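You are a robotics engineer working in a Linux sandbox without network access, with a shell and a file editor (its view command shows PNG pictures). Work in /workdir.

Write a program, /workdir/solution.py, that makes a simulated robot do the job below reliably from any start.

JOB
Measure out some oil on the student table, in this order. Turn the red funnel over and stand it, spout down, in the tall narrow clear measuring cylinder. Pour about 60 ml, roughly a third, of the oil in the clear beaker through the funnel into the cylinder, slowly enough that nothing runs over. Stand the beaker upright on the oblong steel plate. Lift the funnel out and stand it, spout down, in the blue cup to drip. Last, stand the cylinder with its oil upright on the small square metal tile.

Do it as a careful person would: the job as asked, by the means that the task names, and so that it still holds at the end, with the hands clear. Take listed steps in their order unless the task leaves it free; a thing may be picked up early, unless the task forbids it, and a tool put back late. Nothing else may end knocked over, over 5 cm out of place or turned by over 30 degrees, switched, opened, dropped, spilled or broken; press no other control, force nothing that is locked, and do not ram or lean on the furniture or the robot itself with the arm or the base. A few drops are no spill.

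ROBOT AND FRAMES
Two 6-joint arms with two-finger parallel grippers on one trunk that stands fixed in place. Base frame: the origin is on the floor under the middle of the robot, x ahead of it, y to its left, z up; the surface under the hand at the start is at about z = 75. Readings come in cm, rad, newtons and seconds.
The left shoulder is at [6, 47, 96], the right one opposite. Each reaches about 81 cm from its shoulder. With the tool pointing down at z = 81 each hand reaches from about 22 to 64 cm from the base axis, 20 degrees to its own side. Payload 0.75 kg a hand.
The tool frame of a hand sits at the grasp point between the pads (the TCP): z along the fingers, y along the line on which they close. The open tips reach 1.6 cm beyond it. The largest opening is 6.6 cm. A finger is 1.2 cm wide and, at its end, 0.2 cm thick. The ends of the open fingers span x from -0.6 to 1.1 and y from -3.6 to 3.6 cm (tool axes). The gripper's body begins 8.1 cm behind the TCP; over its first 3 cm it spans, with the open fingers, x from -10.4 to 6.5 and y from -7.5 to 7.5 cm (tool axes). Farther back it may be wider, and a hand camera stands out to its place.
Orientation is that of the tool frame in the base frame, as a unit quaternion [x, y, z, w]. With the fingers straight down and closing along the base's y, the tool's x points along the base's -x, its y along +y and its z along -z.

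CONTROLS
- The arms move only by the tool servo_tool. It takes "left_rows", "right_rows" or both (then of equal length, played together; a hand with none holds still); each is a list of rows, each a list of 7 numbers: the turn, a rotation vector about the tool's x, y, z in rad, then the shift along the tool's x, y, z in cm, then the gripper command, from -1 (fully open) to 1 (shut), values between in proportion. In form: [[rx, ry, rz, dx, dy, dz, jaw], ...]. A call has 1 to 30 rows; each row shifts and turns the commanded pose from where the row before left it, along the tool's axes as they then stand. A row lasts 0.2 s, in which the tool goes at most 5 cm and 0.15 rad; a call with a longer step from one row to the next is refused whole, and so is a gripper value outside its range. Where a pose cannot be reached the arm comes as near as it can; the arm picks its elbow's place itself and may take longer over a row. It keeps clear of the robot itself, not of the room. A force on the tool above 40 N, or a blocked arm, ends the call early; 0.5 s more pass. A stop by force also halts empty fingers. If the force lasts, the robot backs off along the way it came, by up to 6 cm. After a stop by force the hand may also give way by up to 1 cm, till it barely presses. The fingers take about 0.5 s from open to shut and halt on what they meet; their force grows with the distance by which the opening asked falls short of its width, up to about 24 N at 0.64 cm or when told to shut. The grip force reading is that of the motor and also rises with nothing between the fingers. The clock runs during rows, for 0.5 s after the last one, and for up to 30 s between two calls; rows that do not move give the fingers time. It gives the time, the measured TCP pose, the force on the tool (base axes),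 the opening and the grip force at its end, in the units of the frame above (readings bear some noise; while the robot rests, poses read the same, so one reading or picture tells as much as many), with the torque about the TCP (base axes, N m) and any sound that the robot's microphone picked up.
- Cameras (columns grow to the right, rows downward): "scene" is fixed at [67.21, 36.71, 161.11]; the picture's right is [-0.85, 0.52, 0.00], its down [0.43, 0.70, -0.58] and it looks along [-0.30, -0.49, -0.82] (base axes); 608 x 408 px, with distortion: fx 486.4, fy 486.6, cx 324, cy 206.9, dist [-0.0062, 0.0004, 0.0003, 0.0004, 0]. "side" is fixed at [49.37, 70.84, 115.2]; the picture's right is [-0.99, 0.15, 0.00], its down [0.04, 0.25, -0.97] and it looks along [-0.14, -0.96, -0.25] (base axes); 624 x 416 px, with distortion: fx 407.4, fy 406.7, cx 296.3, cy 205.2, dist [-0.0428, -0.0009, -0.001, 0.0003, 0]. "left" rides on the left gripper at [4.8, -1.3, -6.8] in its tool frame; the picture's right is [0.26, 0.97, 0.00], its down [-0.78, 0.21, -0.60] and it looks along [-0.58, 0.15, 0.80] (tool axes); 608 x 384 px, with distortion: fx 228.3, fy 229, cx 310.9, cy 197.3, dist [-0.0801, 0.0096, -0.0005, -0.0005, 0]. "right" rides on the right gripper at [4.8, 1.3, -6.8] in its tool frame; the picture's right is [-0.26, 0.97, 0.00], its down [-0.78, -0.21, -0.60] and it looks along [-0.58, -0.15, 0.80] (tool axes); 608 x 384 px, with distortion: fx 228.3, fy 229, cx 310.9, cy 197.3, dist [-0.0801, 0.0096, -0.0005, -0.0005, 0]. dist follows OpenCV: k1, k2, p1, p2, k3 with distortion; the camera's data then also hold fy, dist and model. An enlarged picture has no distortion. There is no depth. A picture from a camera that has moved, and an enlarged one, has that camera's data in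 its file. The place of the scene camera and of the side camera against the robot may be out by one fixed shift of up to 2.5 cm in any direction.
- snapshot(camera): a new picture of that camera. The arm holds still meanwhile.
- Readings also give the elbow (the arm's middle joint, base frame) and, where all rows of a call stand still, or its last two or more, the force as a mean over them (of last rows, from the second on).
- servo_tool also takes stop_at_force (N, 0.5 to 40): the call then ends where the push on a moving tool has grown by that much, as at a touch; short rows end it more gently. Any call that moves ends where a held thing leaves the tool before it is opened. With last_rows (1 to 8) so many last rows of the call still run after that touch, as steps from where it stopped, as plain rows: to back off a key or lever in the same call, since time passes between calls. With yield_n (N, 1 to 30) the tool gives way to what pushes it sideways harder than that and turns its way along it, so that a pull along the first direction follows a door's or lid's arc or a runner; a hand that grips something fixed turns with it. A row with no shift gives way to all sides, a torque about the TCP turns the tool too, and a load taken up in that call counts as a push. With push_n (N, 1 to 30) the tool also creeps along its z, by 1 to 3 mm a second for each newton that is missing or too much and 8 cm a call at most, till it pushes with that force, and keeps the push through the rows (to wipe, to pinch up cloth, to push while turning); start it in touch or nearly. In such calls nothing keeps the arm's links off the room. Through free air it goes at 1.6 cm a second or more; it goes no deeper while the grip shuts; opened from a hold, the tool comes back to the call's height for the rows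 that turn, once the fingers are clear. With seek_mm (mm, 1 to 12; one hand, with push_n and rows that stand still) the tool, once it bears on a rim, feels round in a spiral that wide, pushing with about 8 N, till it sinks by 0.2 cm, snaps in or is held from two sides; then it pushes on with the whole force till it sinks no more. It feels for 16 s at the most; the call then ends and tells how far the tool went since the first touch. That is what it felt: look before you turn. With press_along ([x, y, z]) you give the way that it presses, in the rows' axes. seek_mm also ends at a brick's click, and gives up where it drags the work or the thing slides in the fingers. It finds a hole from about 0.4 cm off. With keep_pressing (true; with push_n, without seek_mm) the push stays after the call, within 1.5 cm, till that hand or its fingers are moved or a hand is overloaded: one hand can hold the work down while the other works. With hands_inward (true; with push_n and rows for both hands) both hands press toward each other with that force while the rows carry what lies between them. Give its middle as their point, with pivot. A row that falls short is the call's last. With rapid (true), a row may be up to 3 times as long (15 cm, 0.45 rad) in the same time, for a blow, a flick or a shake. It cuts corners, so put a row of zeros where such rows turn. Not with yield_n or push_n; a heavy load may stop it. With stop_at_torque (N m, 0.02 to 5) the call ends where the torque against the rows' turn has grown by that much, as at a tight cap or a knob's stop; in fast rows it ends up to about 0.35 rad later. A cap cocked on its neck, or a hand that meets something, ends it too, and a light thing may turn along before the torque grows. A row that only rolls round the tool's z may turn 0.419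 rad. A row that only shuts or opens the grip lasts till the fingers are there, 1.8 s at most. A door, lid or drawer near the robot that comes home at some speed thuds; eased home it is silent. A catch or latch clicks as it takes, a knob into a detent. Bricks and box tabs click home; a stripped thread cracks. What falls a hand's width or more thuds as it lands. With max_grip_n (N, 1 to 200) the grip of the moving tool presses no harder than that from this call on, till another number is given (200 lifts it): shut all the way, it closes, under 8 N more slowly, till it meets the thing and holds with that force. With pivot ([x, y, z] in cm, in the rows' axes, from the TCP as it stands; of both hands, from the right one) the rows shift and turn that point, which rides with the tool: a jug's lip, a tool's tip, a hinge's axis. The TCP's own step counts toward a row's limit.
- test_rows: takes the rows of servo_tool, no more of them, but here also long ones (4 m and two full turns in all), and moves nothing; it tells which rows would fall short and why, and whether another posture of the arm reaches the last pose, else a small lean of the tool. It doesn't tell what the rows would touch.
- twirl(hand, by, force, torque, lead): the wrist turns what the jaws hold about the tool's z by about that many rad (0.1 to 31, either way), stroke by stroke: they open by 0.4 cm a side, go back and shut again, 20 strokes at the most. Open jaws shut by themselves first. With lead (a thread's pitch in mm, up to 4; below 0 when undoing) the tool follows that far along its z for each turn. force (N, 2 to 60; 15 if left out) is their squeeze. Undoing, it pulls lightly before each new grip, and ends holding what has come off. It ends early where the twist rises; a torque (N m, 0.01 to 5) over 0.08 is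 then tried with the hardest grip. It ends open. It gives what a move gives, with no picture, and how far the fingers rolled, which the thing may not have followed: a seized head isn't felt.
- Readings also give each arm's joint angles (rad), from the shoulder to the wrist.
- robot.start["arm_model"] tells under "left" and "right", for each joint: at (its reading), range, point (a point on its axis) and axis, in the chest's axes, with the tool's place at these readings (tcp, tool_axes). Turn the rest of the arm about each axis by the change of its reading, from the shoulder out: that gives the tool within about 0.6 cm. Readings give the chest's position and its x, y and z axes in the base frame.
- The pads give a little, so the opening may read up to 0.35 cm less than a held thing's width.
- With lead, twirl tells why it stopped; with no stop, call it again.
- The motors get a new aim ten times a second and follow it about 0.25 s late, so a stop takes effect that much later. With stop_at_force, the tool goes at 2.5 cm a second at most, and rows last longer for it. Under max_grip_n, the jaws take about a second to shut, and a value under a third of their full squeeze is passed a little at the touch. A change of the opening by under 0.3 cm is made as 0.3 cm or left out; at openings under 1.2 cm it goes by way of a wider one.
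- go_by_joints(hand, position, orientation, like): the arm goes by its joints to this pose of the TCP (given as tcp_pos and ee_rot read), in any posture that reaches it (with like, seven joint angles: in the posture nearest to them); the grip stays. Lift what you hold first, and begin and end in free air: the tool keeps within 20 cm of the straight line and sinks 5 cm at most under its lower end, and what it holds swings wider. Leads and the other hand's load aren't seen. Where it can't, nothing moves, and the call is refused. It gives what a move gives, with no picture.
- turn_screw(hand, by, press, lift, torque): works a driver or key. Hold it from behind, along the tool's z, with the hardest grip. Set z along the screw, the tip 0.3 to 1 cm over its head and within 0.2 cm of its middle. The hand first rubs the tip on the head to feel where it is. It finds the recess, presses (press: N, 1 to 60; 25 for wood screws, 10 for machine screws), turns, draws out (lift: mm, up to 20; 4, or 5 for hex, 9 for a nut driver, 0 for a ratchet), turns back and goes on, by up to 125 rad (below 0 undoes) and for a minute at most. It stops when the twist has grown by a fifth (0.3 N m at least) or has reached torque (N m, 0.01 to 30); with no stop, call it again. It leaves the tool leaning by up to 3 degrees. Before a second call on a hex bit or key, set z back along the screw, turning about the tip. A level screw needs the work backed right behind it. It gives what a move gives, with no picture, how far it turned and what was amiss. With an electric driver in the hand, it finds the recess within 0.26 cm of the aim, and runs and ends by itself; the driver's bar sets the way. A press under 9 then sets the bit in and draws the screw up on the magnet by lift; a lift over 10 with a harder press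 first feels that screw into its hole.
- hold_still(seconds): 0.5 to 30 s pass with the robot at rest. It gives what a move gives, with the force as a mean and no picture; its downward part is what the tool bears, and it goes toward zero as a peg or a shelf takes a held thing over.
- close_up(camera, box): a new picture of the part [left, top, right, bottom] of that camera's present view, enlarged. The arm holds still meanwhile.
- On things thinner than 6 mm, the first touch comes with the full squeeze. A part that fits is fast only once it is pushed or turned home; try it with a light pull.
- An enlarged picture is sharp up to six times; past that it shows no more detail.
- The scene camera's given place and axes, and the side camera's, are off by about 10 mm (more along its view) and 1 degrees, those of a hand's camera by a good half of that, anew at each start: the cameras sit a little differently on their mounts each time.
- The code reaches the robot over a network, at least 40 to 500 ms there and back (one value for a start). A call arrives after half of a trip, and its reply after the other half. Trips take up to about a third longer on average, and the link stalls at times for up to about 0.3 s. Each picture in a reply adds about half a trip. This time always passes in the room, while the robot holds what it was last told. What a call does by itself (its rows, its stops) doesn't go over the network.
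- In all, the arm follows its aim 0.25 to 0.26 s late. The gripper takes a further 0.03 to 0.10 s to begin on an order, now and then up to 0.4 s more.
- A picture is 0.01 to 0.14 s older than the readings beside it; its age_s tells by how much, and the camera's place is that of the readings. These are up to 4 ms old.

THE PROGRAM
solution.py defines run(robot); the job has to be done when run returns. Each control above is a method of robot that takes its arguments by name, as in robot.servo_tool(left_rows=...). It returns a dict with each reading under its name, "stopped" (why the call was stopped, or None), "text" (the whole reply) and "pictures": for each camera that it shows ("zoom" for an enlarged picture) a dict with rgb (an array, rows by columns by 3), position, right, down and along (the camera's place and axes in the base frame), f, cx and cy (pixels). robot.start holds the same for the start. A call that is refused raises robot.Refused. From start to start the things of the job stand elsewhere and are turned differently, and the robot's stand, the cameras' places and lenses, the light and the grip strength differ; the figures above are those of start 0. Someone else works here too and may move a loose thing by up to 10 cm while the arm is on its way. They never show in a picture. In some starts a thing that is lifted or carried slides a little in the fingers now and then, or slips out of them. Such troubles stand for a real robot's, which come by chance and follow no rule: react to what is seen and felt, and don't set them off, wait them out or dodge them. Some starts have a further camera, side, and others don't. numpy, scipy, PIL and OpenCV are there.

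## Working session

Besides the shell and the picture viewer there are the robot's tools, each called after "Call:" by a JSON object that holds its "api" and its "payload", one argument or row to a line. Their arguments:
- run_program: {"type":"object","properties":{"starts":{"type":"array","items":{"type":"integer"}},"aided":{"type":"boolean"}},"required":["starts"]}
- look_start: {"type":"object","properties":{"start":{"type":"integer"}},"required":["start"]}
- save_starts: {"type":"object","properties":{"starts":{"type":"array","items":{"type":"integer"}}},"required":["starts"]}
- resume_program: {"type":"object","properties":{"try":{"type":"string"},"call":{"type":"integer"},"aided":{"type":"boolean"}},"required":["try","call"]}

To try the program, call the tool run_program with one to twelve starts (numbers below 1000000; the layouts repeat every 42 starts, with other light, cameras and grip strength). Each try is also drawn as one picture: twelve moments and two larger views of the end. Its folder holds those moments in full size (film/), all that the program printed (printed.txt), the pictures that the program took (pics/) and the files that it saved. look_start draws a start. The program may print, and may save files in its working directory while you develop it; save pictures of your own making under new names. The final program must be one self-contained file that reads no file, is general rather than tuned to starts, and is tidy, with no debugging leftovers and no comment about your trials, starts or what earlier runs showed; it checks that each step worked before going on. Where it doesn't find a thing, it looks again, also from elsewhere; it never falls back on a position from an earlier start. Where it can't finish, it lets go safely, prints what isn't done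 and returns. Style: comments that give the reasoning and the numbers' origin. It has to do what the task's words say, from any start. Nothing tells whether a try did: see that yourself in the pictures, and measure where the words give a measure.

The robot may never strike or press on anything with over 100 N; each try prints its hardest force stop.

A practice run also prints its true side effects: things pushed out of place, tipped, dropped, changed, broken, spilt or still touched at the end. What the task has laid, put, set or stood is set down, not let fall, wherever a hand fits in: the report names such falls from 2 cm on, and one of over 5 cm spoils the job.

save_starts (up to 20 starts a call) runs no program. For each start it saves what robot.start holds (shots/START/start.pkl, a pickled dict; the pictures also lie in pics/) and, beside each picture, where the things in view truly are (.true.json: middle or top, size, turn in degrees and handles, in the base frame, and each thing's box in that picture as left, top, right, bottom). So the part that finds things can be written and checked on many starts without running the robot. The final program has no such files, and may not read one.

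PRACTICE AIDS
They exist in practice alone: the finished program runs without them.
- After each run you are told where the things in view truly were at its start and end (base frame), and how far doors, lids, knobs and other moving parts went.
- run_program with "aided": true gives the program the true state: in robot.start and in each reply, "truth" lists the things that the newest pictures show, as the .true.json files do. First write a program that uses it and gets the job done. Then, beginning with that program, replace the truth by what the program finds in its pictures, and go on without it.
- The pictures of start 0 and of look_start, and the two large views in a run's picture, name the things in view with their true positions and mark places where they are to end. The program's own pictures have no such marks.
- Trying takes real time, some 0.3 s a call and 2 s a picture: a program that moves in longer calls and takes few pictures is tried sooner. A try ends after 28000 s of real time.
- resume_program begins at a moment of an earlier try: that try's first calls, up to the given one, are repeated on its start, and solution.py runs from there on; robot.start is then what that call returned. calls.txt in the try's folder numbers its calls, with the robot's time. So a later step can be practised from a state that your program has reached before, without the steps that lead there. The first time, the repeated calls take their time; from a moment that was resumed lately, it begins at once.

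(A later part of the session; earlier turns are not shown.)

```bash
cd /workdir; cat src/p4_vision.py
```

```text
# ---------------------------------------------------------------------------
# Seeing: outlines are fitted to edges in the hand cameras' pictures
# ---------------------------------------------------------------------------

def camera_pose(picture):
    u, _, v = np.linalg.svd(np.column_stack([picture["right"], picture["down"], picture["along"]]))
    T = at(picture["position"])
    T[:3, :3] = u @ v
    return T


def sample(image, pixels):
    """Values of a picture at pixel positions (any shape, two numbers each), interpolated."""
    flat = pixels.reshape(-1, pixels.shape[-2], 2).astype(np.float32)
    values = cv2.remap(image, flat[..., 0], flat[..., 1], cv2.INTER_LINEAR, borderMode=cv2.BORDER_CONSTANT)
    return values.reshape(pixels.shape[:-1] + image.shape[2:])


class View:
    """A picture from a hand's camera, with the readings that belong to it."""

    # Change of tint per pixel, as a share of the local brightness, that counts as a clear edge;
    # the grain of the wood and of the cameras stays under a third of it.
    CLEAR_EDGE = 0.045

    def __init__(self, hand, picture, q, openings, mount):
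        self.hand, self.q, self.openings = hand, q, openings
        # The arm may have crept a little since its joints were read; the picture's own pose tells.
        self.creep = invert(forward(hand, q[hand])) @ camera_pose(picture) @ invert(mount)
        self.focal = np.array([picture["f"], picture.get("fy", picture["f"])])
        self.centre = np.array([picture["cx"], picture["cy"]])
        self.distortion = picture.get("dist", np.zeros(5))
        self.rgb = np.asarray(picture["rgb"], np.float32)
        self.brightness = cv2.GaussianBlur(self.rgb.mean(2), (0, 0), 4) + 30
        black = cv2.GaussianBlur(self.rgb.max(2), (0, 0), 1) < 42
        self.clear = 1 - cv2.dilate(black.astype(np.float32), np.ones((3, 3)))
        self.cache = {}

    def project(self, points):
        """Pixels of points given in the camera's frame."""
        xy = points[..., :2] / np.maximum(points[..., 2:], 0.1)
        x, y = xy[..., 0], xy[..., 1]
        r2 = np.minimum(x * x + y * y, 4.0)
        k1, k2, p1, p2, k3 = self.distortion
        gain = 1 + r2 * (k1 + r2 * (k2 + r2 * k3))
        return np.stack([x * gain + 2 * p1 * x * y + p2 * (r2 + 2 * x * x),
                         y * gain + 2 * p2 * x * y + p1 * (r2 + 2 * y * y)], -1) * self.focal + self.centre

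    def inside(self, pixels):
        return np.all((pixels > 3) & (pixels < np.array(self.rgb.shape[1::-1]) - 4), -1)

    def trace(self, T, points, directions):
        """Pixels and inward normals of an outline whose thing has the pose T in the camera's frame."""
        pixels = self.project(apply(T, points))
        along = unit(self.project(apply(T, points + 0.01 * directions)) - pixels)
        return pixels, np.stack([-along[..., 1], along[..., 0]], -1)

    def gradient(self, tint):
        """Slope of a tint over the picture, in units of a clear edge."""
        if tint not in self.cache:
            mix = cv2.GaussianBlur(self.rgb @ np.float32(list(TINTS.values())[tint]), (0, 0), 0.9)
            slope = np.dstack([cv2.Sobel(mix, -1, 1, 0), cv2.Sobel(mix, -1, 0, 1)]) / 8
            self.cache[tint] = slope / (self.CLEAR_EDGE * self.brightness[..., None])
        return self.cache[tint]

    def edge_field(self, tint, blur):
        """Edge directions, weak and strong edges counted alike, spread over blur pixels."""
        blur = 1.5 ** round(np.log(blur) / np.log(1.5))
        if (tint, blur) not in self.cache:
            slope = self.gradient(tint)
            size = length(slope)
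            # Each edge is scaled by its own peak, so a strong one gets no wider than a weak one.
            field = slope / np.maximum(cv2.dilate(size, np.ones((7, 7))), 1)[..., None]
            if tint != TINT["black"]:
                field = field * self.clear[..., None]
            self.cache[tint, blur] = cv2.GaussianBlur(field, (0, 0), blur) * np.float32(np.hypot(1, blur / 1.4))
        return self.cache[tint, blur]

    def support(self, pixels, normals, tints, blur):
        """For each outline point, about 1 where an edge of its tint runs the right way through it."""
        total = np.zeros(pixels.shape[:-1], np.float32)
        tints = tints.reshape(-1, tints.shape[-1])[0]
        for tint in np.unique(tints):
            of = tints == tint
            total[..., of] = np.sum(sample(self.edge_field(tint, blur), pixels[..., of, :]) * normals[..., of, :], -1)
        return total

    def nearest_edges(self, pixels, normals, tints, reach):
        """Offsets along the normals to the best edge within reach pixels, and whether there is one."""
        steps = np.arange(-reach - 1, reach + 1.01, 0.5)
        lines = pixels[:, None] + steps[:, None] * normals[:, None]
        aside = np.stack([normals[:, 1], -normals[:, 0]], -1)[:, None]
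        slope = np.zeros(lines.shape)
        for tint in np.unique(tints):
            of = tints == tint
            slope[of] = np.mean([sample(self.gradient(tint), (lines + k * aside)[of]) for k in (-1.5, 0, 1.5)], 0)
        across = np.sum(slope * normals[:, None], -1)
        before, here, after = across[:, :-2], across[:, 1:-1], across[:, 2:]
        # An edge is a peak of the slope that runs within 35 degrees of the outline.
        peak = (here >= before) & (here > after) & (here > 0.35) & (here > 0.82 * length(slope[:, 1:-1]))
        merit = peak * np.sqrt(np.abs(here)) * np.exp(-0.5 * (steps[1:-1] / reach) ** 2)
        best = np.arange(len(pixels)), merit.argmax(1)
        bend = np.minimum(before[best] - 2 * here[best] + after[best], -1e-9)
        return steps[1:-1][best[1]] + np.clip(0.25 * (before[best] - after[best]) / bend, -0.5, 0.5), peak[best]


class Fit:
    """The pose of one thing in one picture, from a guess T (camera frame) with the covariance spread."""

    def __init__(self, view, name, fill, T, spread, in_sight):
        self.view, self.name, self.fill, self.guess, self.in_sight = view, name, fill, T, in_sight
        self.change, self.spread = np.zeros(6), spread
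        self.seen = self.matched = 0
        self.share = 0.0  # of the outline, the part in sight
        if self.place():
            self.search(spread)
            self.refine(spread)

    @property
    def quality(self):
        """Of the outline in sight, the part that lies on edges."""
        return self.matched / (self.seen + 4)

    def place(self):
        """Lays the outline at the present estimate; False if too little of it is in sight."""
        T = self.guess @ to_pose(self.change)
        points, directions, tints, shown = outline(self.name, invert(T)[:3, 3], self.fill)
        pixels, normals = self.view.trace(T, points, directions)
        seen, shown = self.in_sight(T, points, shown)
        seen &= self.view.inside(pixels)
        self.seen, self.share = int(seen.sum()), seen.sum() / max(shown.sum(), 1)
        points, self.pixels, self.normals, self.tints = points[seen], pixels[seen], normals[seen], tints[seen]
        if self.seen < 12:
            return False
        nudged = self.guess @ to_pose(self.change + 1e-4 * np.eye(6))
        self.motion = np.moveaxis(self.view.project(apply(nudged, points)) - self.pixels, 0, -1) / 1e-4
        self.across = np.einsum("ni,nij->nj", self.normals, self.motion)
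        # The shapes are true to about 0.7 mm; seen from near that is more than a pixel.
        self.tolerance = max(1.0, 0.07 * self.view.focal[0] / np.median(apply(T, points)[:, 2]))
        return True

    def search(self, prior):
        """Tries poses all over the guess's spread on blurred edges, narrowing down round by round."""
        draws = np.random.default_rng(0).standard_normal((1500, 6))
        draws[0] = 0
        spread, stiffness = prior, np.linalg.inv(prior)
        for _ in range(4):
            scatter = np.sqrt(np.mean(np.sum(self.across @ spread * self.across, 1)))
            if scatter < self.tolerance:
                return
            blur = max(1.0, scatter / 6)
            steps = 1.3 * draws @ np.linalg.cholesky(spread).T
            pixels = self.pixels + np.einsum("nij,kj->kni", self.motion, steps)
            changes = self.change + steps
            score = self.view.support(pixels, self.normals, self.tints, blur).clip(-0.3, 1).mean(1)
            self.change = changes[np.argmax(score - 0.008 * np.sum(changes @ stiffness * changes, 1))]
            spread = np.linalg.inv(np.linalg.inv(spread) + self.across.T @ self.across / (self.seen * blur ** 2))
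            if not self.place():
                return

    def refine(self, prior):
        """Draws the outline onto the nearest edges by robust least squares."""
        stiffness = np.linalg.inv(prior)
        for reach in (4.0, 3.0, 2.0, 2.0):
            if not self.place():
                self.matched = 0
                return
            offsets, found = self.view.nearest_edges(self.pixels, self.normals, self.tints, reach * self.tolerance)
            step = np.zeros(6)
            for _ in range(3):
                misses = (offsets - self.across @ step) / self.tolerance
                # Neighbouring points share their errors, so six of them count as one of half a tolerance.
                weights = found / (1 + (3 * misses / reach) ** 2) / (6 * (0.5 * self.tolerance) ** 2)
                self.spread = np.linalg.inv(stiffness + self.across.T * weights @ self.across)
                step = self.spread @ (self.across.T @ (weights * offsets) - stiffness @ self.change)
            self.change = self.change + step
        self.hits = found & (np.abs(offsets - self.across @ step) < 1.3 * self.tolerance)
        self.matched = int(self.hits.sum())


class World:
    """What is known of the arms' errors and of where the things are, as one Kalman filter.

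    The hands truly lie up to 6 degrees from where they are read.  Steady offsets of the joints and
    of the arm's foot explain that to about 2 mm; the rest ("slack") changes with the posture.  Every
    outline that is fitted improves these together with the camera mounts and the things' poses.
    """

    SLACK = np.array([0.002, 0.003, 0.003, 0.005, 0.005, 0.005])
    DOUBT = {"joints": [0.012, 0.012, 0.015, 0.045, 0.045, 0.045], "slack": SLACK, "foot": [0.5, 0.5, 0.4],
             "mount": [0.4, 0.4, 0.7, 0.008, 0.008, 0.008]}

    # Doubt about a thing known to stand upright on a level top, per cm of doubt about its place.
    STANDING = np.array([1.0, 1.0, 0.03, 0.003, 0.003, 0.15])
    TAB_ANGLES = np.radians(np.arange(0, 360, 7.5))

    def __init__(self, mounts):
        self.mounts = mounts
        self.index, doubts = {}, []
        for key, doubt in [((hand, part), doubt) for hand in HANDS for part, doubt in self.DOUBT.items()] \
                + [(name, np.ones(6)) for name in THINGS]:
            self.index[key] = np.arange(len(doubts), len(doubts) + len(doubt))
            doubts.extend(doubt)
        self.x, self.P = np.zeros(len(doubts)), np.diag(np.square(doubts))
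        self.q = {}        # the joint readings that the slack belongs to
        self.anchor = {}   # each thing's pose in the base frame or its holder's, which x then changes
        self.holder = {}
        self.fill = {"beaker": 5.5}
        self.tab_votes = np.zeros(len(self.TAB_ANGLES))

    # -- poses for a state x (or a stack of states) --

    def offsets(self, hand, x=None):
        x = self.x if x is None else x
        return x[..., self.index[hand, "joints"]] + x[..., self.index[hand, "slack"]]

    def foot(self, hand):
        return self.x[self.index[hand, "foot"]]

    def tool(self, hand, x=None, view=None):
        x = self.x if x is None else x
        q = (self.q if view is None else view.q)[hand]
        T = at(x[..., self.index[hand, "foot"]]) @ forward(hand, q + self.offsets(hand, x))
        return T @ view.creep if view is not None and view.hand == hand else T

    def camera(self, view, x=None):
        x = self.x if x is None else x
        return self.tool(view.hand, x, view) @ self.mounts[view.hand] @ to_pose(x[..., self.index[view.hand, "mount"]])

    def pose(self, name, x=None, view=None):
        x = self.x if x is None else x
        if name == "fingers":
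            return self.tool(view.hand, x, view)
        T = self.anchor[name] @ to_pose(x[..., self.index[name]])
        return self.tool(self.holder[name], x, view) @ T if name in self.holder else T

    def place(self, name):
        return self.pose(name)[:3, 3]

    def linearise(self, pose_of):
        """A pose that depends on the state, and how it changes with it (in its own frame)."""
        T = pose_of(self.x)
        return T, to_six(invert(T) @ pose_of(self.x + 1e-5 * np.eye(len(self.x)))).T / 1e-5

    # -- changes --

    def arm_at(self, hand, q):
        """Takes new readings; the farther the arm has gone, the less of its slack is still known."""
        keep = np.exp(-np.abs(q - self.q.get(hand, q)).max() / 0.5)
        i = self.index[hand, "slack"]
        self.x[i] *= keep
        self.P[i] *= keep
        self.P[:, i] *= keep
        self.P[i, i] += (1 - keep ** 2) * self.SLACK ** 2
        self.q[hand] = q

    def put(self, name, T, doubt):
        """Starts a thing afresh at the pose T."""
        i = self.index[name]
        self.anchor[name], self.x[i], self.P[i], self.P[:, i] = T, 0, 0, 0
        self.holder.pop(name, None)
        self.loosen(name, doubt)

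    def loosen(self, name, doubt):
        i = self.index[name]
        self.P[i, i] += np.square(doubt)

    def hand_over(self, name, hand):
        """From now on the thing moves with that hand, or with none."""
        def pose_of(x):
            return self.pose(name, x) if hand is None else invert(self.tool(hand, x)) @ self.pose(name, x)
        i, F = self.index[name], np.eye(len(self.x))
        self.anchor[name], F[i] = self.linearise(pose_of)
        self.x[i], self.P = 0, F @ self.P @ F.T
        self.holder.pop(name, None)
        if hand is not None:
            self.holder[name] = hand

    # -- pictures --

    def sight_test(self, view, name, own_gap=-0.1):
        """A function that tells which outline points of the thing nothing hides in this view."""
        camera, other = self.camera(view), OTHER[view.hand]
        to_tool = invert(self.tool(view.hand, view=view)) @ camera
        arm = arm_spheres(other, view.q[other] + self.offsets(other), view.openings[other])
        centres = apply(invert(camera), arm[:, :3] + self.foot(other))
        solids = [(n, invert(self.pose(n, view=view)) @ camera) for n in PROFILE
                  if n in self.anchor and n not in (name, "cylinder")]

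        def in_sight(T, points, shown):
            if name == "fingers":
                return shown.copy(), shown
            points = apply(T, points)
            far, rays = length(points)[:, None], unit(points)

            def along(distances, frame):
                return apply(frame, rays[:, None] * distances[..., None])

            if name == "funnel":  # where red lies before or behind red there is no edge
                shown = shown & (distance_to(name, along(far + np.linspace(-12, 12, 49), invert(T))).min(1) > own_gap)
            nearest = np.clip(rays @ centres.T, 0, far)
            seen = shown & (length(rays[:, None] * nearest[..., None] - centres) > arm[:, 3] + 0.2).all(1)
            for solid, frame in solids:
                middle = rays @ apply(invert(frame), 5 * UP[None])[0]
                distances = np.minimum(middle[:, None] + np.linspace(-8, 8, 25), far)
                seen &= distance_to(solid, along(distances, frame)).min(1) > 0.1
            # The camera's own fingers: two wedges that widen backward from their tips.
            x, y, z = np.moveaxis(along(np.minimum(np.linspace(3, 13, 41), far), to_tool), -1, 0)
            back, out = 1.6 - z, np.abs(y) - view.openings[view.hand] / 2
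            seen &= ~((back > -0.15) & (x > -0.45 - 0.354 * back) & (x < 0.85 + 0.22 * back)
                      & (out > -0.12 + 0.097 * back) & (out < 0.45 + 0.5 * back)).any(1)
            return seen, shown
        return in_sight

    def fit(self, view, name, doubt=0.0):
        """Fits the thing in this view, allowing for that much more doubt about its pose than the filter has."""
        T, H = self.linearise(lambda x: invert(self.camera(view, x)) @ self.pose(name, x, view))
        spread = H @ self.P @ H.T + np.diag(np.square(doubt + np.zeros(6)) + 1e-9)
        fill = view.openings[view.hand] if name == "fingers" else self.fill.get(name, 0.0)
        fit = Fit(view, name, fill, T, spread, self.sight_test(view, name))
        fit.H, fit.prior, fit.doubt = H, spread, doubt
        return fit

    def accept(self, fit):
        if np.any(fit.doubt):
            self.loosen(fit.name, fit.doubt)
        gain = self.P @ fit.H.T @ np.linalg.inv(fit.prior)
        self.x = self.x + gain @ fit.change
        self.P = self.P - gain @ (fit.prior - fit.spread) @ gain.T
        self.P = (self.P + self.P.T) / 2

    def support(self, views, name, poses, blur, density):
        """For each of many poses of a thing, the mean support for its outline over the views that show it."""
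        total, weights = 0.0, 0.0
        for view in views:
            T = invert(self.camera(view)) @ poses
            points, directions, tints, shown = outline(name, invert(T)[:, :3, 3], self.fill.get(name, 0.0), density)
            pixels, normals = view.trace(T, points, directions)
            weight = shown * sample(view.clear, pixels) / shown.sum(1, keepdims=True)
            total += np.sum(view.support(pixels, normals, tints, blur).clip(-0.3, 1) * weight, 1)
            weights += weight.sum(1)
        return total / (weights + 0.2 + 0.1 * len(views))

    def candidates(self, views, name, near=None):
        """The likeliest poses of a thing that stands on the table, with their support, best first."""
        # The search covers what the arms can reach, or 10 cm and a little around the last known place.
        x, y = np.mgrid[20:82:1.0, -42:46:1.0].reshape(2, -1)
        if near is not None:
            close = np.hypot(x - near[0], y - near[1]) < 13
            x, y = x[close], y[close]
        free = np.ones(len(x), bool)
        for other in set(self.anchor) - set(self.holder) - {name}:
            free &= distance_to(other, apply(invert(self.pose(other)), np.column_stack([x, y, 0 * x + TABLE]))) > 2
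        yaws = np.radians({"plate": np.arange(0, 180, 12), "tile": np.arange(0, 90, 15)}.get(name, [0]))
        poses = shift(x[free], y[free], TABLE) @ turn(Z, yaws)[:, None]
        support = np.array([self.support(views, name, row, 2.2, 0.35) for row in poses])
        poses, support = poses[support.argmax(0), np.arange(support.shape[1])], support.max(0)
        steps = np.arange(-0.75, 0.8, 0.25)
        nudges = np.array([shift(dx, dy) @ turn(Z, yaw) for dx in steps for dy in steps
                           for yaw in (steps / 6 if name in SLAB else [0.0])])
        found = []
        for _ in range(5):
            best = poses[support.argmax()]
            support[length(poses[:, :3, 3] - best[:3, 3]) < 3] = -1
            fine = self.support(views, name, best @ nudges, 1.0, 1.0)
            found.append((fine.max(), best @ nudges[fine.argmax()]))
        return sorted(found, key=lambda candidate: -candidate[0])

    def vote_on_tab(self, view):
        """Notes where around the funnel's mouth there is red beyond the rim, and where there is none."""
        T = invert(self.camera(view)) @ self.pose("funnel", view=view)
        if abs(unit(invert(T)[:3, 3])[2]) < 0.3:  # seen edge on, the tab is too thin to show
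            return
        points = ring(TAB_MIDDLE + 0.2, 0.1, self.TAB_ANGLES)[0]
        pixels = view.project(apply(T, points))
        seen = self.sight_test(view, "funnel", 0.4)(T, points, view.inside(pixels))[0]
        colours = sample(view.rgb, pixels[None])[0]
        self.tab_votes += seen * np.where(colours[:, 0] > 1.9 * colours[:, 1] + 8, 1, -1)

    def tab_places(self):
        """The angles about the funnel's axis at which its tab may be."""
        best = self.tab_votes.max()
        return self.TAB_ANGLES[self.tab_votes >= (0.5 * best if best > 0 else best)]
```

```bash
cd /workdir; cat src/p6_job.py
```

```text
# ---------------------------------------------------------------------------
# The job
# ---------------------------------------------------------------------------

class Changed(Trouble):
    """A thing is no longer where the step was planned for, so the step begins again."""


UPSIDE_DOWN = turn(Y, np.pi)
# The funnel comes to rest where its cone is as wide as the vessel's inner rim: its mouth is then this high.
FUNNEL_REST = {"cylinder": 22.05, "cup": 12.85}
HOVER = 7.0  # how far back from a grip the hand stops to look


def raised(T, height):
    return shift(z=height) @ T


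def backed(T, distance):
    return T @ shift(z=-np.asarray(distance))


def upright(T):
    """The upright pose at the same place."""
    return at(T[:3, 3])


class Job:
    def __init__(self, robot):
        self.robot = robot
        self.arms = {hand: Arm(robot, hand) for hand in HANDS}
        pictures = robot.start["pictures"]
        self.world = World({hand: invert(forward(hand, self.arms[hand].q)) @ camera_pose(pictures[hand]) for hand in HANDS})
        self.sync()
        self.views = [self.view(hand, pictures[hand]) for hand in HANDS]

    # -- moving --

    def sync(self):
        for hand, arm in self.arms.items():
            self.world.arm_at(hand, arm.q)

    def openings(self):
        return {hand: arm.opening for hand, arm in self.arms.items()}

    def planner(self, hand):
        self.sync()
        planner = Planner(self.world, hand, self.openings())
        planner.start = self.arms[hand].goal + self.world.offsets(hand)
        return planner

    def follow(self, hand, path, pace, settle=None):
        self.arms[hand].follow(path - self.world.offsets(hand), pace)
        if settle:
            self.arms[hand].settle(settle)
        self.sync()

    def go(self, hand, q, pace=1.0, lean=None, settle=None):
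        self.follow(hand, self.planner(hand).way(q, lean), pace, settle)

    def glide(self, hand, T, pace=0.3, settle=None):
        self.follow(hand, self.planner(hand).line(T), pace, settle)

    def grip(self, hand, opening, rows=3):
        self.arms[hand].grip(opening, rows)
        self.sync()

    def tool(self, hand):
        """The true pose that the tool is being held at."""
        planner = self.planner(hand)
        return planner.tool(planner.start)

    def in_hand(self, name):
        return invert(self.world.tool(self.world.holder[name])) @ self.world.pose(name)

    # -- looking --

    def view(self, hand, picture=None):
        if picture is None:
            picture = self.robot.snapshot(camera=hand)["pictures"][hand]
        return View(hand, picture, dict(self.world.q), self.openings(), self.world.mounts[hand])

    def track(self, views, names, least=0.55):
        """Fits these things in pictures taken before, where they are clearly seen."""
        for view in views:
            for hand in HANDS:
                self.world.arm_at(hand, view.q[hand])
            for name in names:
                fit = self.world.fit(view, name)
                if fit.quality > least and fit.share > 0.3:
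                    self.world.accept(fit)
                    if name == "funnel":
                        self.world.vote_on_tab(view)
        self.sync()

    def survey(self):
        """Finds the six things and the arms' errors from pictures taken high over the table."""
        world = self.world
        for hand, arm in self.arms.items():
            side = SIDE[hand]
            for number, (x, y, z, heading, dip) in enumerate([(27, 12, 112, -0.1, 1.25), (48, 27, 110, -1.25, 1.1),
                                                              (33, 28, 111, -0.7, 0.95)]):
                q = inverse(hand, shift(x, side * y, z) @ aim(side * heading, dip), 1)
                arm.follow(q[None]) if number else arm.jump(q)
                self.sync()
                self.views.append(self.view(hand))
        views = self.views
        self.track(views[:2], ["fingers"])
        # The funnel and the cup are plain to see in single pictures, and then tie the pictures together.
        for name in ("funnel", "cup"):
            found = [world.candidates([view], name)[0] for view in views]
            places = np.array([T[:3, 3] for _, T in found])
            agreeing = (length(places[:, None] - places) < 8) * np.array([support for support, _ in found]) ** 3
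            weights = agreeing[agreeing.sum(1).argmax()]
            world.put(name, at(weights @ places / weights.sum()), World.STANDING * [4, 4, 1, 1, 1, 0.01])
        self.track(views + views, ["funnel", "cup"], 0.7)
        for name in ("beaker", "cylinder", "plate", "tile"):
            support, T = world.candidates(views, name)[0]
            world.put(name, T, 0.5 * World.STANDING)
            self.track(views, [name])

    def look(self, *hands):
        """Takes pictures with these hands and updates all that they show; gives the names of the things found."""
        world, found = self.world, set()
        for hand in hands:
            view = self.view(hand)
            for name in sorted(("cup", "funnel", "plate", "tile", "cylinder", "beaker"), key=world.holder.__contains__):
                fit = world.fit(view, name)
                if fit.share > 0.25 and fit.quality > 0.5:
                    world.accept(fit)
                    found.add(name)
                    if name == "funnel":
                        world.vote_on_tab(view)
        return found

    def watch(self, hand, points, postures, dips=(0.5, 0.9)):
        """Brings this hand to where it sees the points while the other goes through these postures."""
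        worker = self.planner(OTHER[hand])
        busy = worker.spheres(np.array(postures), worker.opening).reshape(-1, 4)
        planner = self.planner(hand)
        for q in planner.lookouts(points, busy, dips)[:3]:
            try:
                return self.go(hand, q)
            except Trouble:
                continue
        raise Trouble(f"the {hand} hand finds no place to watch from")

    def marks(self, name, T=None):
        """A few points on a thing that a watching hand should see."""
        T = self.world.pose(name) if T is None else T
        if name in SLAB:
            return apply(T, np.array(list(itertools.product((-1, 1), (-1, 1), (1,)))) * SLAB[name])
        return apply(T, np.vstack([ring(r, z, np.arange(4) * np.pi / 2)[0] for z, r in PROFILE[name][[0, -1]]]))

    # -- picking and placing --

    def rate_picks(self, planner, name, grips, opening, lift):
        """Merits (bend, grip, heading) and postures of taking a thing with these grips from all round."""
        T = planner.things[name] @ HEADINGS @ grips[:, None]
        poses = np.stack([backed(T, HOVER), backed(T, HOVER / 2), T, raised(T, lift / 2), raised(T, lift)], -3)
        merit, q = planner.rate(poses, (slice(0, 3), dict(opening=opening, target=name)),
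                                (slice(3, 5), dict(opening=opening, target=name)))
        if name == "funnel" and grips[0, 2, 3] < 3:
            merit[..., ~self.clear_of_tab()] = -np.inf
        return merit, q

    def clear_of_tab(self):
        angles = bearing(HEADINGS[:, :3, 0])
        return np.abs(wrap(angles[:, None] - self.world.tab_places())).min(1) > 0.6

    def rate_places(self, planner, name, grips, goal, support, opening, drop):
        """Merits (bend, grip, heading) and postures of setting a thing down at goal and drawing back."""
        T = goal @ HEADINGS @ grips[:, None]
        poses = np.stack([raised(T, drop), raised(T, drop / 2), T, backed(T, HOVER / 2), backed(T, HOVER)], -3)
        before = planner.things.pop(name, None)
        # The thing is round, so one grip stands for all in the check of the thing itself.
        planner.things[name] = goal
        merit, q = planner.rate(poses, (slice(0, 5), dict(opening=opening, target=name)))
        planner.things.pop(name)
        if before is not None:
            planner.things[name] = before
        return merit, q

    def take(self, hand, name, grip, q, opening, widths):
        """Takes a thing by the grip (a tool pose in its frame), coming by the postures q."""
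        world, other = self.world, OTHER[hand]
        self.watch(other, self.marks(name), q[:3])
        self.grip(hand, opening)
        self.go(hand, q[0])
        for back, within in ((HOVER, 0.3), (4.5, 0.15)):
            self.look(other, hand)
            self.glide(hand, backed(world.pose(name) @ grip, back - 2.5), settle=within)
        self.look(hand)
        self.glide(hand, world.pose(name) @ grip, 0.12)
        self.close_on(hand, name, widths)

    def close_on(self, hand, name, widths):
        self.grip(hand, 0.0, 5)
        if not widths[0] < self.arms[hand].opening < widths[1]:
            raise Trouble(f"the {name} is not between the fingers")
        self.world.hand_over(name, hand)
        self.world.loosen(name, [0.3, 0.3, 0.2, 0.06, 0.06, 0.03] if name == "funnel" else [0.15, 0.15, 0.1, 0.03, 0.03, 0.0])

    def set_down(self, name, goal_of, support, opening, drop, lean=None):
        """Carries a held thing over goal_of() and sets it down there."""
        world = self.world
        hand = world.holder[name]
        other = OTHER[hand]
        planner = self.planner(hand)
        merit, q = self.rate_places(planner, name, invert(self.in_hand(name))[None], goal_of(), support, opening, drop)
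        merit = merit - 0.7 * np.nan_to_num(travel(q[..., 0, :], planner.start))
        best = np.unravel_index(merit.argmax(), merit.shape)
        if np.isinf(merit[best]):
            raise Trouble(f"no way to set the {name} down")
        heading, q = HEADINGS[best[2]], q[best]
        self.watch(other, np.vstack([self.marks(name, goal_of())] + [self.marks(n) for n in support]), [*q[:3], planner.start], (0.4, 0.75))
        self.look(other)
        self.go(hand, q[0], 0.7, lean, 0.3)

        def tool_at(height):
            return raised(goal_of() @ heading @ invert(self.in_hand(name)), height)
        self.look(hand, other)
        self.glide(hand, tool_at(drop), settle=0.3)
        self.glide(hand, tool_at(1.5), settle=0.15)
        self.look(hand, other)
        self.glide(hand, tool_at(0.2 if name == "funnel" else -0.2), 0.08)
        self.grip(hand, opening, 5)
        world.hand_over(name, None)
        world.put(name, goal_of() @ heading, [0.15, 0.15, 0.15, 0.04, 0.04, 0.1] if name == "funnel" else 0.3 * World.STANDING)
        self.glide(hand, backed(self.tool(hand), HOVER), 0.2)
        self.look(hand, other)
        self.grip(hand, FULL_OPENING)

    def on(self, support):
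        """The pose of a thing that stands on the middle of a slab, or of the funnel in a vessel."""
        T = upright(self.world.pose(support))
        return raised(T, SLAB[support][2]) if support in SLAB else raised(T, FUNNEL_REST[support]) @ UPSIDE_DOWN

    def best_pair(self, planner, picks, places, extra=0.0):
        """The best pick and place that share a grip: merit, grip, heading and the pick's postures."""
        (a, qa), (b, qb) = picks, places
        total = (a + extra - 0.2 * np.nan_to_num(travel(qa[..., 0, :], planner.start)))[:, :, :, None, None] \
            + np.moveaxis(b, 0, 1)[None, :, None] \
            - 0.5 * np.nan_to_num(travel(qa[:, :, :, None, None, -1], np.moveaxis(qb[..., 0, :], 0, 1)[None, :, None]))
        best = np.unravel_index(total.argmax(), total.shape)
        return total[best], best[1], best[2], qa[best[:3]]

    def carry(self, name, grips, penalties, goal_of, support, opening, widths, lift, drop):
        """Moves a thing with whichever hand does it best."""
        options = []
        for hand in HANDS:
            planner = self.planner(hand)
            options.append((*self.best_pair(planner, self.rate_picks(planner, name, grips, opening, lift),
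                                            self.rate_places(planner, name, grips, goal_of(), support, opening, drop),
                                            -penalties[:, None]), hand))
        merit, grip, heading, q, hand = max(options, key=lambda option: option[0])
        if np.isinf(merit):
            raise Trouble(f"neither hand can move the {name}")
        self.take(hand, name, HEADINGS[heading] @ grips[grip], q, opening, widths)
        self.glide(hand, raised(self.tool(hand), lift), 0.2)
        self.look(hand, OTHER[hand])
        self.set_down(name, goal_of, support, opening, drop, 0.2)

    # -- the steps --

    def funnel_into_cylinder(self):
        world = self.world
        # The funnel stands on its mouth, so only the spout can be gripped; but fingers on the spout
        # cannot enter the cylinder.  So the other hand takes the funnel over by its rim.
        planner = self.planner("right")
        dips = np.array([0.25, 0.4, 0.55, 0.7, 0.85])
        grips = side_grips([10.0], dips, 0.5)
        merit, q = self.rate_picks(planner, "funnel", grips, 4.0, 6.0)
        merit = merit - 2 * np.abs(dips - 0.45)[:, None] - 0.5 * np.nan_to_num(travel(q[..., 0, :], planner.start))
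        best = np.unravel_index(merit.argmax(), merit.shape)
        self.take("right", "funnel", HEADINGS[best[2]] @ grips[best[1]], q[best], 4.0, (0.7, 2.4))
        self.glide("right", raised(self.tool("right"), 6.0))
        self.look("right", "left")
        self.pass_funnel("right")
        self.set_down("funnel", lambda: self.on("cylinder"), ["cylinder"], 2.6, 10.0)

    def pass_funnel(self, giver):
        """The other hand takes the funnel over by its rim, in the air."""
        world, taker = self.world, OTHER[giver]
        give, take = self.planner(giver), self.planner(taker)
        slants = np.array([-0.7, -0.35, 0.0, 0.35, 0.7])
        grips = rim_grips(slants)
        take.things.pop("funnel")
        seat = self.rate_places(take, "funnel", grips, self.on("cylinder"), ["cylinder"], 2.6, 10.0)[0].max((0, 2))
        rng, count = np.random.default_rng(0), 6000
        # The funnel is shown mouth up, leaning toward the taker, in the space between the two arms.
        places = rng.uniform([27, -8, 108], [45, 12, 122], (count, 3)) * [1, SIDE[taker], 1]
        toward = bearing(SHOULDER[taker] - places) + rng.uniform(-0.8, 0.8, count)
        lean = rng.uniform(0, 0.9, count)
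        facing = at(places) @ turn(Z, toward) @ turn(Y, lean) @ turn(X, np.pi)
        spin = rng.uniform(-np.pi, np.pi, count)
        shown = facing @ turn(Z, spin)
        held = shown @ invert(self.in_hand("funnel"))
        merit_a, qa = give.rate(np.stack([held, backed(held, HOVER)], 1), (slice(0, 2), dict(opening=4.0)))
        around, which = rng.uniform(-0.9, 0.9, count), rng.integers(len(grips), size=count)
        pinch = turn(Z, around - spin) @ grips[which]
        merit_b, qb = take.rate(np.stack([backed(shown @ pinch, HOVER + 2), shown @ pinch], 1), (slice(0, 2), dict(opening=3.0)))
        merit_a -= 0.4 * np.nan_to_num(travel(qa[..., 0, :], give.start))
        merit_b -= 0.4 * np.nan_to_num(travel(qb[..., 0, :], take.start))
        each = np.arange(count)
        qa, qb = qa[merit_a.argmax(0), each], qb[merit_b.argmax(0), each]
        merit = merit_a.max(0) + merit_b.max(0) + seat[which] - 1.5 * np.abs(np.repeat(slants, 2))[which]
        merit -= 3 * np.abs(np.sin(lean) * np.sin(around))  # the weight should not twist the pinch
        merit[np.abs(wrap((around - spin)[:, None] - world.tab_places())).min(1) < 0.6] = -np.inf
        for best in np.argsort(-merit)[:200]:
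            a, b = give.spheres(qa[best, 0], 4.0), take.spheres(qb[best, 1], 3.0)
            if (length(a[:, None, :3] - b[:, :3]) - a[:, 3:] - b[:, 3]).min() > 4:
                break
        if np.isinf(merit[best]):
            raise Trouble("no way to hand the funnel over")
        self.watch(taker, apply(shown[best], surface_spheres("funnel")[::5, :3]), [qa[best, 0], give.start], (0.0, 0.6))
        self.go(giver, qa[best, 0])
        world.loosen("funnel", [0.2, 0.2, 0.2, 0.03, 0.03, 0.03])
        self.look(giver, taker)
        self.grip(taker, 3.0)
        self.go(taker, qb[best, 0])
        for back in (5.0, 2.8):
            self.look(taker)
            self.glide(taker, backed(world.pose("funnel") @ pinch[best], back), settle=0.2)
        self.look(taker)
        self.glide(taker, world.pose("funnel") @ pinch[best], 0.12)
        self.close_on(taker, "funnel", (0.12, 1.2))
        self.grip(giver, 4.5)
        self.glide(giver, backed(self.tool(giver), HOVER))
        self.look(giver, taker)
        self.grip(giver, FULL_OPENING)

    def pour_poses(self, heading, tilts, lift=0.0):
        """Beaker poses that pour along heading (a turn about z) with the lip over the funnel."""
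        centre = self.world.place("funnel")
        # The lip stays 2.4 cm short of the funnel's axis, as low as the beaker's wall can pass over the rim.
        height = np.minimum(9 * np.cos(tilts), 3.4 / np.tan(np.maximum(tilts, 0.01))) + 1.6 + lift
        return at(centre) @ heading @ shift(-2.4, 0, height) @ turn(Y, tilts) @ shift(-radius("beaker", 9.0), 0, -9.0)

    def rate_pours(self, planner, grips):
        """Merits (bend, grip, twist, heading) and postures of pouring."""
        twists = np.radians([-90, -60, -30, 0, 30, 60, 90])
        tilts = np.radians([0, 15, 30, 42, 54, 66])
        beaker = self.pour_poses(HEADINGS[:, None], tilts, 0.0)
        poses = beaker @ (turn(Z, twists) @ grips[:, None])[:, :, None, None]
        before = planner.things.pop("beaker", None)
        merit, q = planner.rate(poses, (slice(0, 6), dict(opening=6.3)))
        if before is not None:
            planner.things["beaker"] = before
        spheres = moved_spheres(beaker, surface_spheres("beaker"))
        merit[..., planner.gap_to_things(spheres, ["funnel"]).min(1) < 0.8] = -np.inf
        return merit, q, twists

    def beaker_step(self):
        world, hand = self.world, "left"
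        planner = self.planner(hand)
        dips = np.array([0.33, 0.45, 0.57, 0.7])
        grips = side_grips([5.0], dips)
        pours = self.rate_pours(planner, grips)[0].max((0, 2, 3))
        merit, grip, heading, q = self.best_pair(
            planner, self.rate_picks(planner, "beaker", grips, FULL_OPENING, 4.0),
            self.rate_places(planner, "beaker", grips, self.on("plate"), ["plate"], FULL_OPENING, 5.0), pours[:, None])
        if np.isinf(merit):
            raise Trouble("cannot pour")
        self.take(hand, "beaker", HEADINGS[heading] @ grips[grip], q, FULL_OPENING, (5.6, 6.52))
        self.glide(hand, raised(self.tool(hand), 4.0), 0.2)
        self.look(hand, OTHER[hand])
        self.pour(hand)
        self.set_down("beaker", lambda: self.on("plate"), ["plate"], FULL_OPENING, 5.0, 0.2)

    def pour(self, hand):
        world, other = self.world, OTHER[hand]
        planner = self.planner(hand)
        grip = invert(self.in_hand("beaker"))
        facing = turn(Z, -bearing(grip[:3, 2]))
        merit, q, twists = self.rate_pours(planner, (facing @ grip)[None])
        merit = merit - 0.5 * np.nan_to_num(travel(q[..., 0, :], planner.start))
        best = np.unravel_index(merit.argmax(), merit.shape)
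        spin, heading, q = turn(Z, twists[best[2]]) @ facing, HEADINGS[best[3]], q[best]
        self.watch(other, np.vstack([self.marks("cylinder"), self.marks("funnel")]), [*q, planner.start], (0.3, 0.6))
        self.go(hand, q[0], 0.6, 0.2, 0.3)
        self.look(hand, other)
        self.pour_test(hand, heading, spin)

    def funnel_into_cup(self):
        slants = np.array([-0.7, -0.35, 0.0, 0.35, 0.7])
        self.carry("funnel", rim_grips(slants), 1.5 * np.abs(np.repeat(slants, 2)), lambda: self.on("cup"), ["cup"],
                   2.6, (0.12, 1.2), 9.5, 10.5)

    def cylinder_to(self, goal_of, support):
        heights, dips = (9.0, 12.0), np.array([0.15, 0.3, 0.45, 0.6, 0.75])
        self.carry("cylinder", side_grips(heights, dips), np.tile(np.abs(dips - 0.4), 2), goal_of, support,
                   FULL_OPENING, (4.0, 5.5), 4.0, 5.0)


def run(robot):
    job = Job(robot)
    job.survey()
    job.funnel_into_cylinder()
    job.beaker_step()
    job.funnel_into_cup()
    job.cylinder_to(lambda: job.on("tile"), ["tile"])
```

```bash
cd /workdir; cat dev/dbg.py dev/pourtest.py dev/sheet.py dev/t1.py dev/t3.py dev/tab2.py dev/common.py; ls runs/014_start19 runs/014_start19/pics | head -150
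```

```text
# ===== development wrapper =====
import pickle,time,traceback,sys
np.set_printoptions(precision=2,suppress=True,linewidth=220)
_log=open('log.txt','w')
def say(*a): print(*a,file=_log,flush=True)
LONG=dict(zip(['funnel','measuring cylinder','fresh oil beaker','steel slide plate','condensate cup','polished metal tile'],['funnel','cylinder','beaker','plate','cup','tile']))
class Spy:
    def __init__(s,r): s.r=r; s.start=r.start; s.Refused=r.Refused; s.n=0; s.t=0; s.truth={}; s.pics=0; s.note(r.start)
    def note(s,rep):
        s.t=rep.get('time',s.t)
        for t in rep.get('truth',[]):
            if t['name'] in LONG:
                n=LONG[t['name']]; o=s.truth.get(n)
                if o is not None and JOB and n not in JOB[0].world.holder and (np.abs(np.subtract(o['centre'],t['centre'])).max()>0.25 or abs(o['tilt']-t['tilt'])>2): say('   TRUTH',s.n,n,o['centre'],'->',t['centre'],'tilt',t['tilt'],'yaw',o['yaw'],t['yaw'])
                s.truth[n]=t
        if rep.get('stopped'): say('   STOPPED',s.n,rep['stopped'])
        for l in rep.get('text','').split('\n'):
            if 'sound' in l.lower() or 'heard' in l.lower(): say('   SOUND',s.n,l[:200])
    def __getattr__(s,k):
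        def f(**a):
            rep=getattr(s.r,k)(**a); s.n+=1; s.note(rep); return rep
        return f
JOB=[]
_init=Job.__init__
def init(s,robot): _init(s,robot); JOB.append(s)
Job.__init__=init
def centre_of(w,n):
    T=w.pose(n); h=SLAB[n][2]/2 if n in SLAB else PROFILE[n][-1,0]/2
    p=np.array([0,0,h,1.])
    if n=='funnel':
        a=np.angle(np.exp(1j*w.tab_places()).sum()); p[:2]=np.cos(a),np.sin(a)
    return (T@p)[:3],np.degrees(np.arccos(min(1,abs(T[2,2]))))
FITS=[]; VIEWS=[]
_fit=World.fit
def fit(s,view,name,*a,**k):
    f=_fit(s,view,name,*a,**k); f.ok=False; FITS.append(f); return f
World.fit=fit
_acc=World.accept
def acc(s,f): f.ok=True; _acc(s,f)
World.accept=acc
def paint(im,f):
    if f.seen<12: return
    for p,n,h in zip(f.pixels,f.normals,getattr(f,'hits',[0]*999)):
        a=tuple(np.round(p*16).astype(int).tolist()); b=tuple(np.round((p+2.5*n)*16).astype(int).tolist())
        cv2.line(im,a,b,((0,255,0) if f.ok else (255,255,0)) if h else (255,0,255),1,cv2.LINE_AA,4)
def report(s,tag):
    views=[]
    for f in FITS:
        if not any(f.view is v for v in views): views.append(f.view)
    for v in views:
        im=v.rgb.astype(np.uint8); o=''
        for f in FITS:
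            if f.view is v and (f.ok or not any(g.ok and g.view is v and g.name==f.name for g in FITS)):
                paint(im,f)
                if f.share>0.2: o+=f' {f.name[:3]}{"" if f.ok else "!"}{"*" if np.any(f.doubt) else ""} {f.matched}/{f.seen}'+(f'(m{np.sqrt(f.change@np.linalg.solve(f.prior,f.change)):.0f})' if f.ok and f.change@np.linalg.solve(f.prior,f.change)>12 else '')
        k=len(VIEWS); VIEWS.append(0); cv2.imwrite(f'v{k:03d}.jpg',im[...,::-1])
        if tag!='survey': say(f'   v{k} {v.hand[0]}',o)
    FITS.clear(); o=''
    for n,t in s.robot.truth.items():
        if n in s.world.anchor and (n in s.world.holder or tag=='survey'):
            c,tl=centre_of(s.world,n); o+=f' {n[:3]} {c-t["centre"]}'+(f' tilt {tl:.0f}/{t["tilt"]} z{t["foot_top_z"][0]}' if n in s.world.holder else '')
    if o: say('   err',o)
import copy
def wrap_(cls,name,after=None,quiet=False):
    f=getattr(cls,name)
    def g(s,*a,**k):
        if not quiet: say(f'[{s.robot.n} t{s.robot.t:.0f}]',name,*[x for x in a if isinstance(x,(str,float,int))])
        r=f(s,*a,**k)
        if after: after(s,r,*a)
        return r
    setattr(cls,name,g)
def snap_state(s,tag):
    pickle.dump(({k:v for k,v in s.__dict__.items() if k not in('robot','arms','views')},{h:{k:v for k,v in a.__dict__.items() if k!='robot'} for h,a in s.arms.items()}),open(f'state_{s.robot.n}_{tag}.pkl','wb'))
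wrap_(Job,'look',lambda s,r,*a:report(s,''),True); wrap_(Job,'survey',lambda s,r,*a:report(s,'survey'))
for n in ['take','set_down','pass_funnel','pour','carry','beaker_step']:
    if hasattr(Job,n): wrap_(Job,n)
wrap_(Job,'go',lambda s,r,h,*a:say(f'  [{s.robot.n}] go',h,s.arms[h].q,'tcp',s.world.tool(h)[:3,3].round(0),'miss %.2f'%s.arms[h].miss()),True)
wrap_(Job,'grip',lambda s,r,h,w,*a:w==0 and say(f'  [{s.robot.n}] shut',h,s.arms[h].opening,'miss %.2f'%s.arms[h].miss()),True)
_run=run
def run(robot):
    t0=time.time(); c0=time.process_time()
    try: _run(Spy(robot))
    except Exception: say(traceback.format_exc()[-900:]); print('EXC',traceback.format_exc()[-200:])
    say('real',round(time.time()-t0),'cpu',round(time.process_time()-c0))

def pour_test(self,hand,heading,spin):
    world=self.world; other=OTHER[hand]; cur=0
    def zoom():
        v=self.view(other); u=v.project(apply(invert(world.camera(v)),np.vstack([self.marks('cylinder'),self.marks('beaker'),self.marks('funnel')])))
        a=np.maximum(u.min(0)-5,0); b=np.minimum(u.max(0)+5,[607,383])
        self.robot.close_up(camera=other,box=[int(a[0]),int(a[1]),int(b[0]),int(b[1])])
    def side(half,z):
        p=self.robot.start['pictures'].get('side')
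        if p is None: return
        d=world.place('cylinder')+z*UP-p['position']; zz=d@p['along']; u,v=p['cx']+p['f']*(d@p['right'])/zz, p['cy']+p['f']*(d@p['down'])/zz; k=p['f']*half/zz
        self.robot.close_up(camera='side',box=[int(max(0,u-k*1.5)),int(max(0,v-k)),int(min(623,u+k*1.5)),int(min(415,v+k))])
    def tilt(a,b,pace):
        T=self.pour_poses(heading,np.radians(np.linspace(a,b,int(abs(b-a))+2)[1:]))@spin@invert(self.in_hand('beaker'))
        self.follow(hand,self.planner(hand).along(T),pace)
    for th in [30,38,42,45,48,51,54,57]:
        tilt(cur,th,0.3 if th<40 else 0.1); cur=th; say('tilt',th,self.robot.n,self.robot.t); side(19,16)
        if th==30: self.look(hand,other)
        if th>40: self.robot.hold_still(seconds=3); side(19,16); say(self.robot.truth.get('beaker'))
    zoom(); self.look(hand,other)
    tilt(cur,0,0.3); self.robot.hold_still(seconds=10); side(6,4); zoom()
Job.pour_test=pour_test
import sys,cv2,numpy as np
from common import *
def sheet(ims,cols,w=None,labels=None):
    if w is None: w=max(i.shape[1] for i in ims)
    out=[]
    ims=[cv2.resize(i,(w,int(i.shape[0]*w/i.shape[1])),interpolation=cv2.INTER_AREA if i.shape[1]>w else cv2.INTER_CUBIC) for i in ims]
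    h=max(i.shape[0] for i in ims)
    rows=(len(ims)+cols-1)//cols
    S=np.zeros((rows*h,cols*w,3),np.uint8)
    for k,i in enumerate(ims):
        r,c=divmod(k,cols); S[r*h:r*h+i.shape[0],c*w:c*w+w]=i
        if labels: cv2.putText(S,str(labels[k]),(c*w+4,r*h+16),0,0.5,(255,255,0),1,cv2.LINE_AA)
    return S
def save(name,rgb): cv2.imwrite('/workdir/dev/'+name,rgb[...,::-1])
if __name__=='__main__':
    cam=sys.argv[1]; ss=list(map(int,sys.argv[2:]))
    save('sheet.png',sheet([start(s)['pictures'][cam]['rgb'] for s in ss],3,608,ss))
from lib import *
from sheet import *
np.set_printoptions(precision=2,suppress=True,linewidth=200)
LONG=dict(zip(['funnel','cylinder','beaker','plate','cup','tile'],names))
def tpose(n,t):
    T=shift(t['centre'][0],t['centre'][1],75)@turn(Z,np.radians(t['yaw']))
    return T@shift(x=-1.0) if n=='funnel' else T
def load(s):
    o,t,st=pickle.load(open(glob.glob(f'/workdir/runs/013_start{s}/data.pkl')[0],'rb'))
    q={h:qq for h,qq,_,_ in o[:2]}; mounts={h:invert(forward(h,qq))@camera_pose(p) for h,qq,_,p in o[:2]}
    V=[]
    for h,qq,w,p in o:
        q=dict(q); q[h]=qq; V.append(View(h,p,q,{'left':6.6,'right':6.6},mounts[h]))
    return V,mounts,{n:tpose(n,t[LONG[n]]) for n in THINGS}
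def paint(im,f,k=1):
    if f.seen<12: return
    for p,n,h in zip(f.pixels,f.normals,getattr(f,'hits',[0]*999)):
        a=tuple(np.round((p*k+(k-1)/2)*16).astype(int).tolist()); b=tuple(np.round(((p+2.5*n)*k+(k-1)/2)*16).astype(int).tolist())
        cv2.line(im,a,b,(0,255,0) if h else (255,0,255),1,cv2.LINE_AA,4)
if __name__=='__main__':
    import time
    V,m,T=load(int(sys.argv[1])); W=World(m); ims=[]
    for n in THINGS: W.put(n,T[n],[.05,.05,.02,.003,.003,.01])
    for v in V:
        for h in HANDS: W.arm_at(h,v.q[h])
        im=v.rgb.astype(np.uint8); o=''; t0=time.time()
        for n in ['fingers','funnel','cup','plate','tile','beaker','cylinder']:
            f=W.fit(v,n); o+=f' {n[:3]} {f.matched}/{f.seen}'
            if f.quality>0.5 and f.share>0.3: W.accept(f)
            paint(im,f)
        ims.append(im[:260]); print(v.hand[0],o,round(time.time()-t0,2))
    save('s1.png',sheet(ims,3,608))
from t1 import *
import time
STAND=np.array([1,1,.02,.003,.003,.01])
def track(W,V,ns,th=0.55):
    o={}
    for v in V:
        for h in HANDS: W.arm_at(h,v.q[h])
        for n in ns:
            f=W.fit(v,n)
            if f.quality>th and f.share>0.3: W.accept(f)
            if f.share>0.3: o.setdefault(n,[]).append(int(10*f.quality))
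    return o
for s in range(100,112):
    V,m,T=load(s); W=World(m); t0=time.time()
    track(W,V[:2],['fingers']); o=''
    for n in ['funnel','cup']:
        c=[W.candidates([v],n)[0] for v in V]; w=np.array([a for a,b in c])**3; p=np.array([b[:3,3] for a,b in c])
        near=(length(p[:,None]-p)<8)*w; k=near.sum(1).argmax(); W.put(n,at(near[k]@p/near[k].sum()),STAND*[4,4,1,1,1,1])
    track(W,V,['funnel','cup'],0.7); track(W,V,['funnel','cup'],0.7)
    for n in ['beaker','cylinder','plate','tile']:
        c=W.candidates(V,n); o+=f' {n[:3]} '+' '.join('%.2f(%.0f)'%(a,length((b-T[n])[:2,3])) for a,b in c[:2])
        W.put(n,c[0][1],STAND*[.5,.5,1,1,1,8 if n in SLAB else 1]); track(W,V,[n])
    q=track(W,V,THINGS)
    A=np.array([W.place(n)[:2] for n in THINGS]); B=np.array([T[n][:2,3] for n in THINGS]); a=A-A.mean(0); b=B-B.mean(0); th=np.arctan2((a[:,0]*b[:,1]-a[:,1]*b[:,0]).sum(),(a*b).sum())
    print(s,round(time.time()-t0,1),o,'\n    err',length(a@turn(Z,th)[:2,:2].T-b),'shift',(A-B).mean(0),' '.join(n[:3]+''.join(map(str,q[n])) for n in THINGS))
from common import *
L=np.array([6,47]);R=np.array([6,-47])
for s in range(46):
    T=truth(s); o=''
    for n in ['funnel','cyl','beaker','plate','cup','tile']:
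        if n not in T: o+=' %s --------------'%n[:3]; continue
        c=np.array(T[n]['centre'][:2]); o+=' %s %2.0f,%3.0f L%2.0f R%2.0f'%(n[:3],*c,np.hypot(*(c-L)),np.hypot(*(c-R)))
    print('%2d'%s,o,'tab%4.0f'%T['funnel']['yaw'], 'S' if 'side' in start(s)['pictures'] else '')
import json,glob,pickle,os,numpy as np
names=['funnel','measuring cylinder','fresh oil beaker','steel slide plate','condensate cup','polished metal tile']
short=dict(zip(names,['funnel','cyl','beaker','plate','cup','tile']))
def truth(s):
    T={}
    for f in glob.glob(f'/workdir/shots/{s}/pics/*.true.json'):
        for t in json.load(open(f))['things']:
            if t['name'] in short: T[short[t['name']]]=t
    return T
def start(s): return pickle.load(open(f'/workdir/shots/{s}/start.pkl','rb'))
runs/014_start19:
calls.txt
film
film.png
log.txt
pics
printed.txt
solution.py
v000.jpg
v001.jpg
v002.jpg
v003.jpg
v004.jpg
v005.jpg
v006.jpg
v007.jpg
v008.jpg
v009.jpg
v010.jpg
v011.jpg
v012.jpg
v013.jpg
v014.jpg
v015.jpg
v016.jpg
v017.jpg
v018.jpg
v019.jpg
v020.jpg
v021.jpg
v022.jpg
v023.jpg
v024.jpg
v025.jpg
v026.jpg
v027.jpg
v028.jpg
v029.jpg
v030.jpg
v031.jpg
v032.jpg
v033.jpg
v034.jpg
v035.jpg
v036.jpg
v037.jpg
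v038.jpg
v039.jpg
v040.jpg
v041.jpg
v042.jpg
v043.jpg
v044.jpg
v045.jpg
v046.jpg
v047.jpg
v048.jpg
v049.jpg
v050.jpg
v051.jpg
v052.jpg
v053.jpg
v054.jpg
v055.jpg
v056.jpg
v057.jpg
v058.jpg
v059.jpg
v060.jpg
v061.jpg
v062.jpg
v063.jpg
v064.jpg
v065.jpg
v066.jpg
v067.jpg
v068.jpg
v069.jpg
v070.jpg
v071.jpg
v072.jpg
v073.jpg
v074.jpg
v075.jpg
v076.jpg

runs/014_start19/pics:
000_left.json
000_left.png
000_right.json
000_right.png
000_scene.json
000_scene.png
000_side.json
000_side.png
002_left.json
002_left.png
005_left.json
005_left.png
007_left.json
007_left.png
010_right.json
010_right.png
013_right.json
013_right.png
015_right.json
015_right.png
021_left.json
021_left.png
022_right.json
022_right.png
024_left.json
024_left.png
025_right.json
025_right.png
030_right.json
030_right.png
036_right.json
036_right.png
037_left.json
037_left.png
042_right.json
042_right.png
044_left.json
044_left.png
048_left.json
048_left.png
050_left.json
050_left.png
052_left.json
052_left.png
060_right.json
060_right.png
061_left.json
061_left.png
066_right.json
066_right.png
069_left.json
069_left.png
070_right.json
070_right.png
079_left.json
079_left.png
080_right.json
080_right.png
086_left.json
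086_left.png
087_right.json
087_right.png
095_right.json
```

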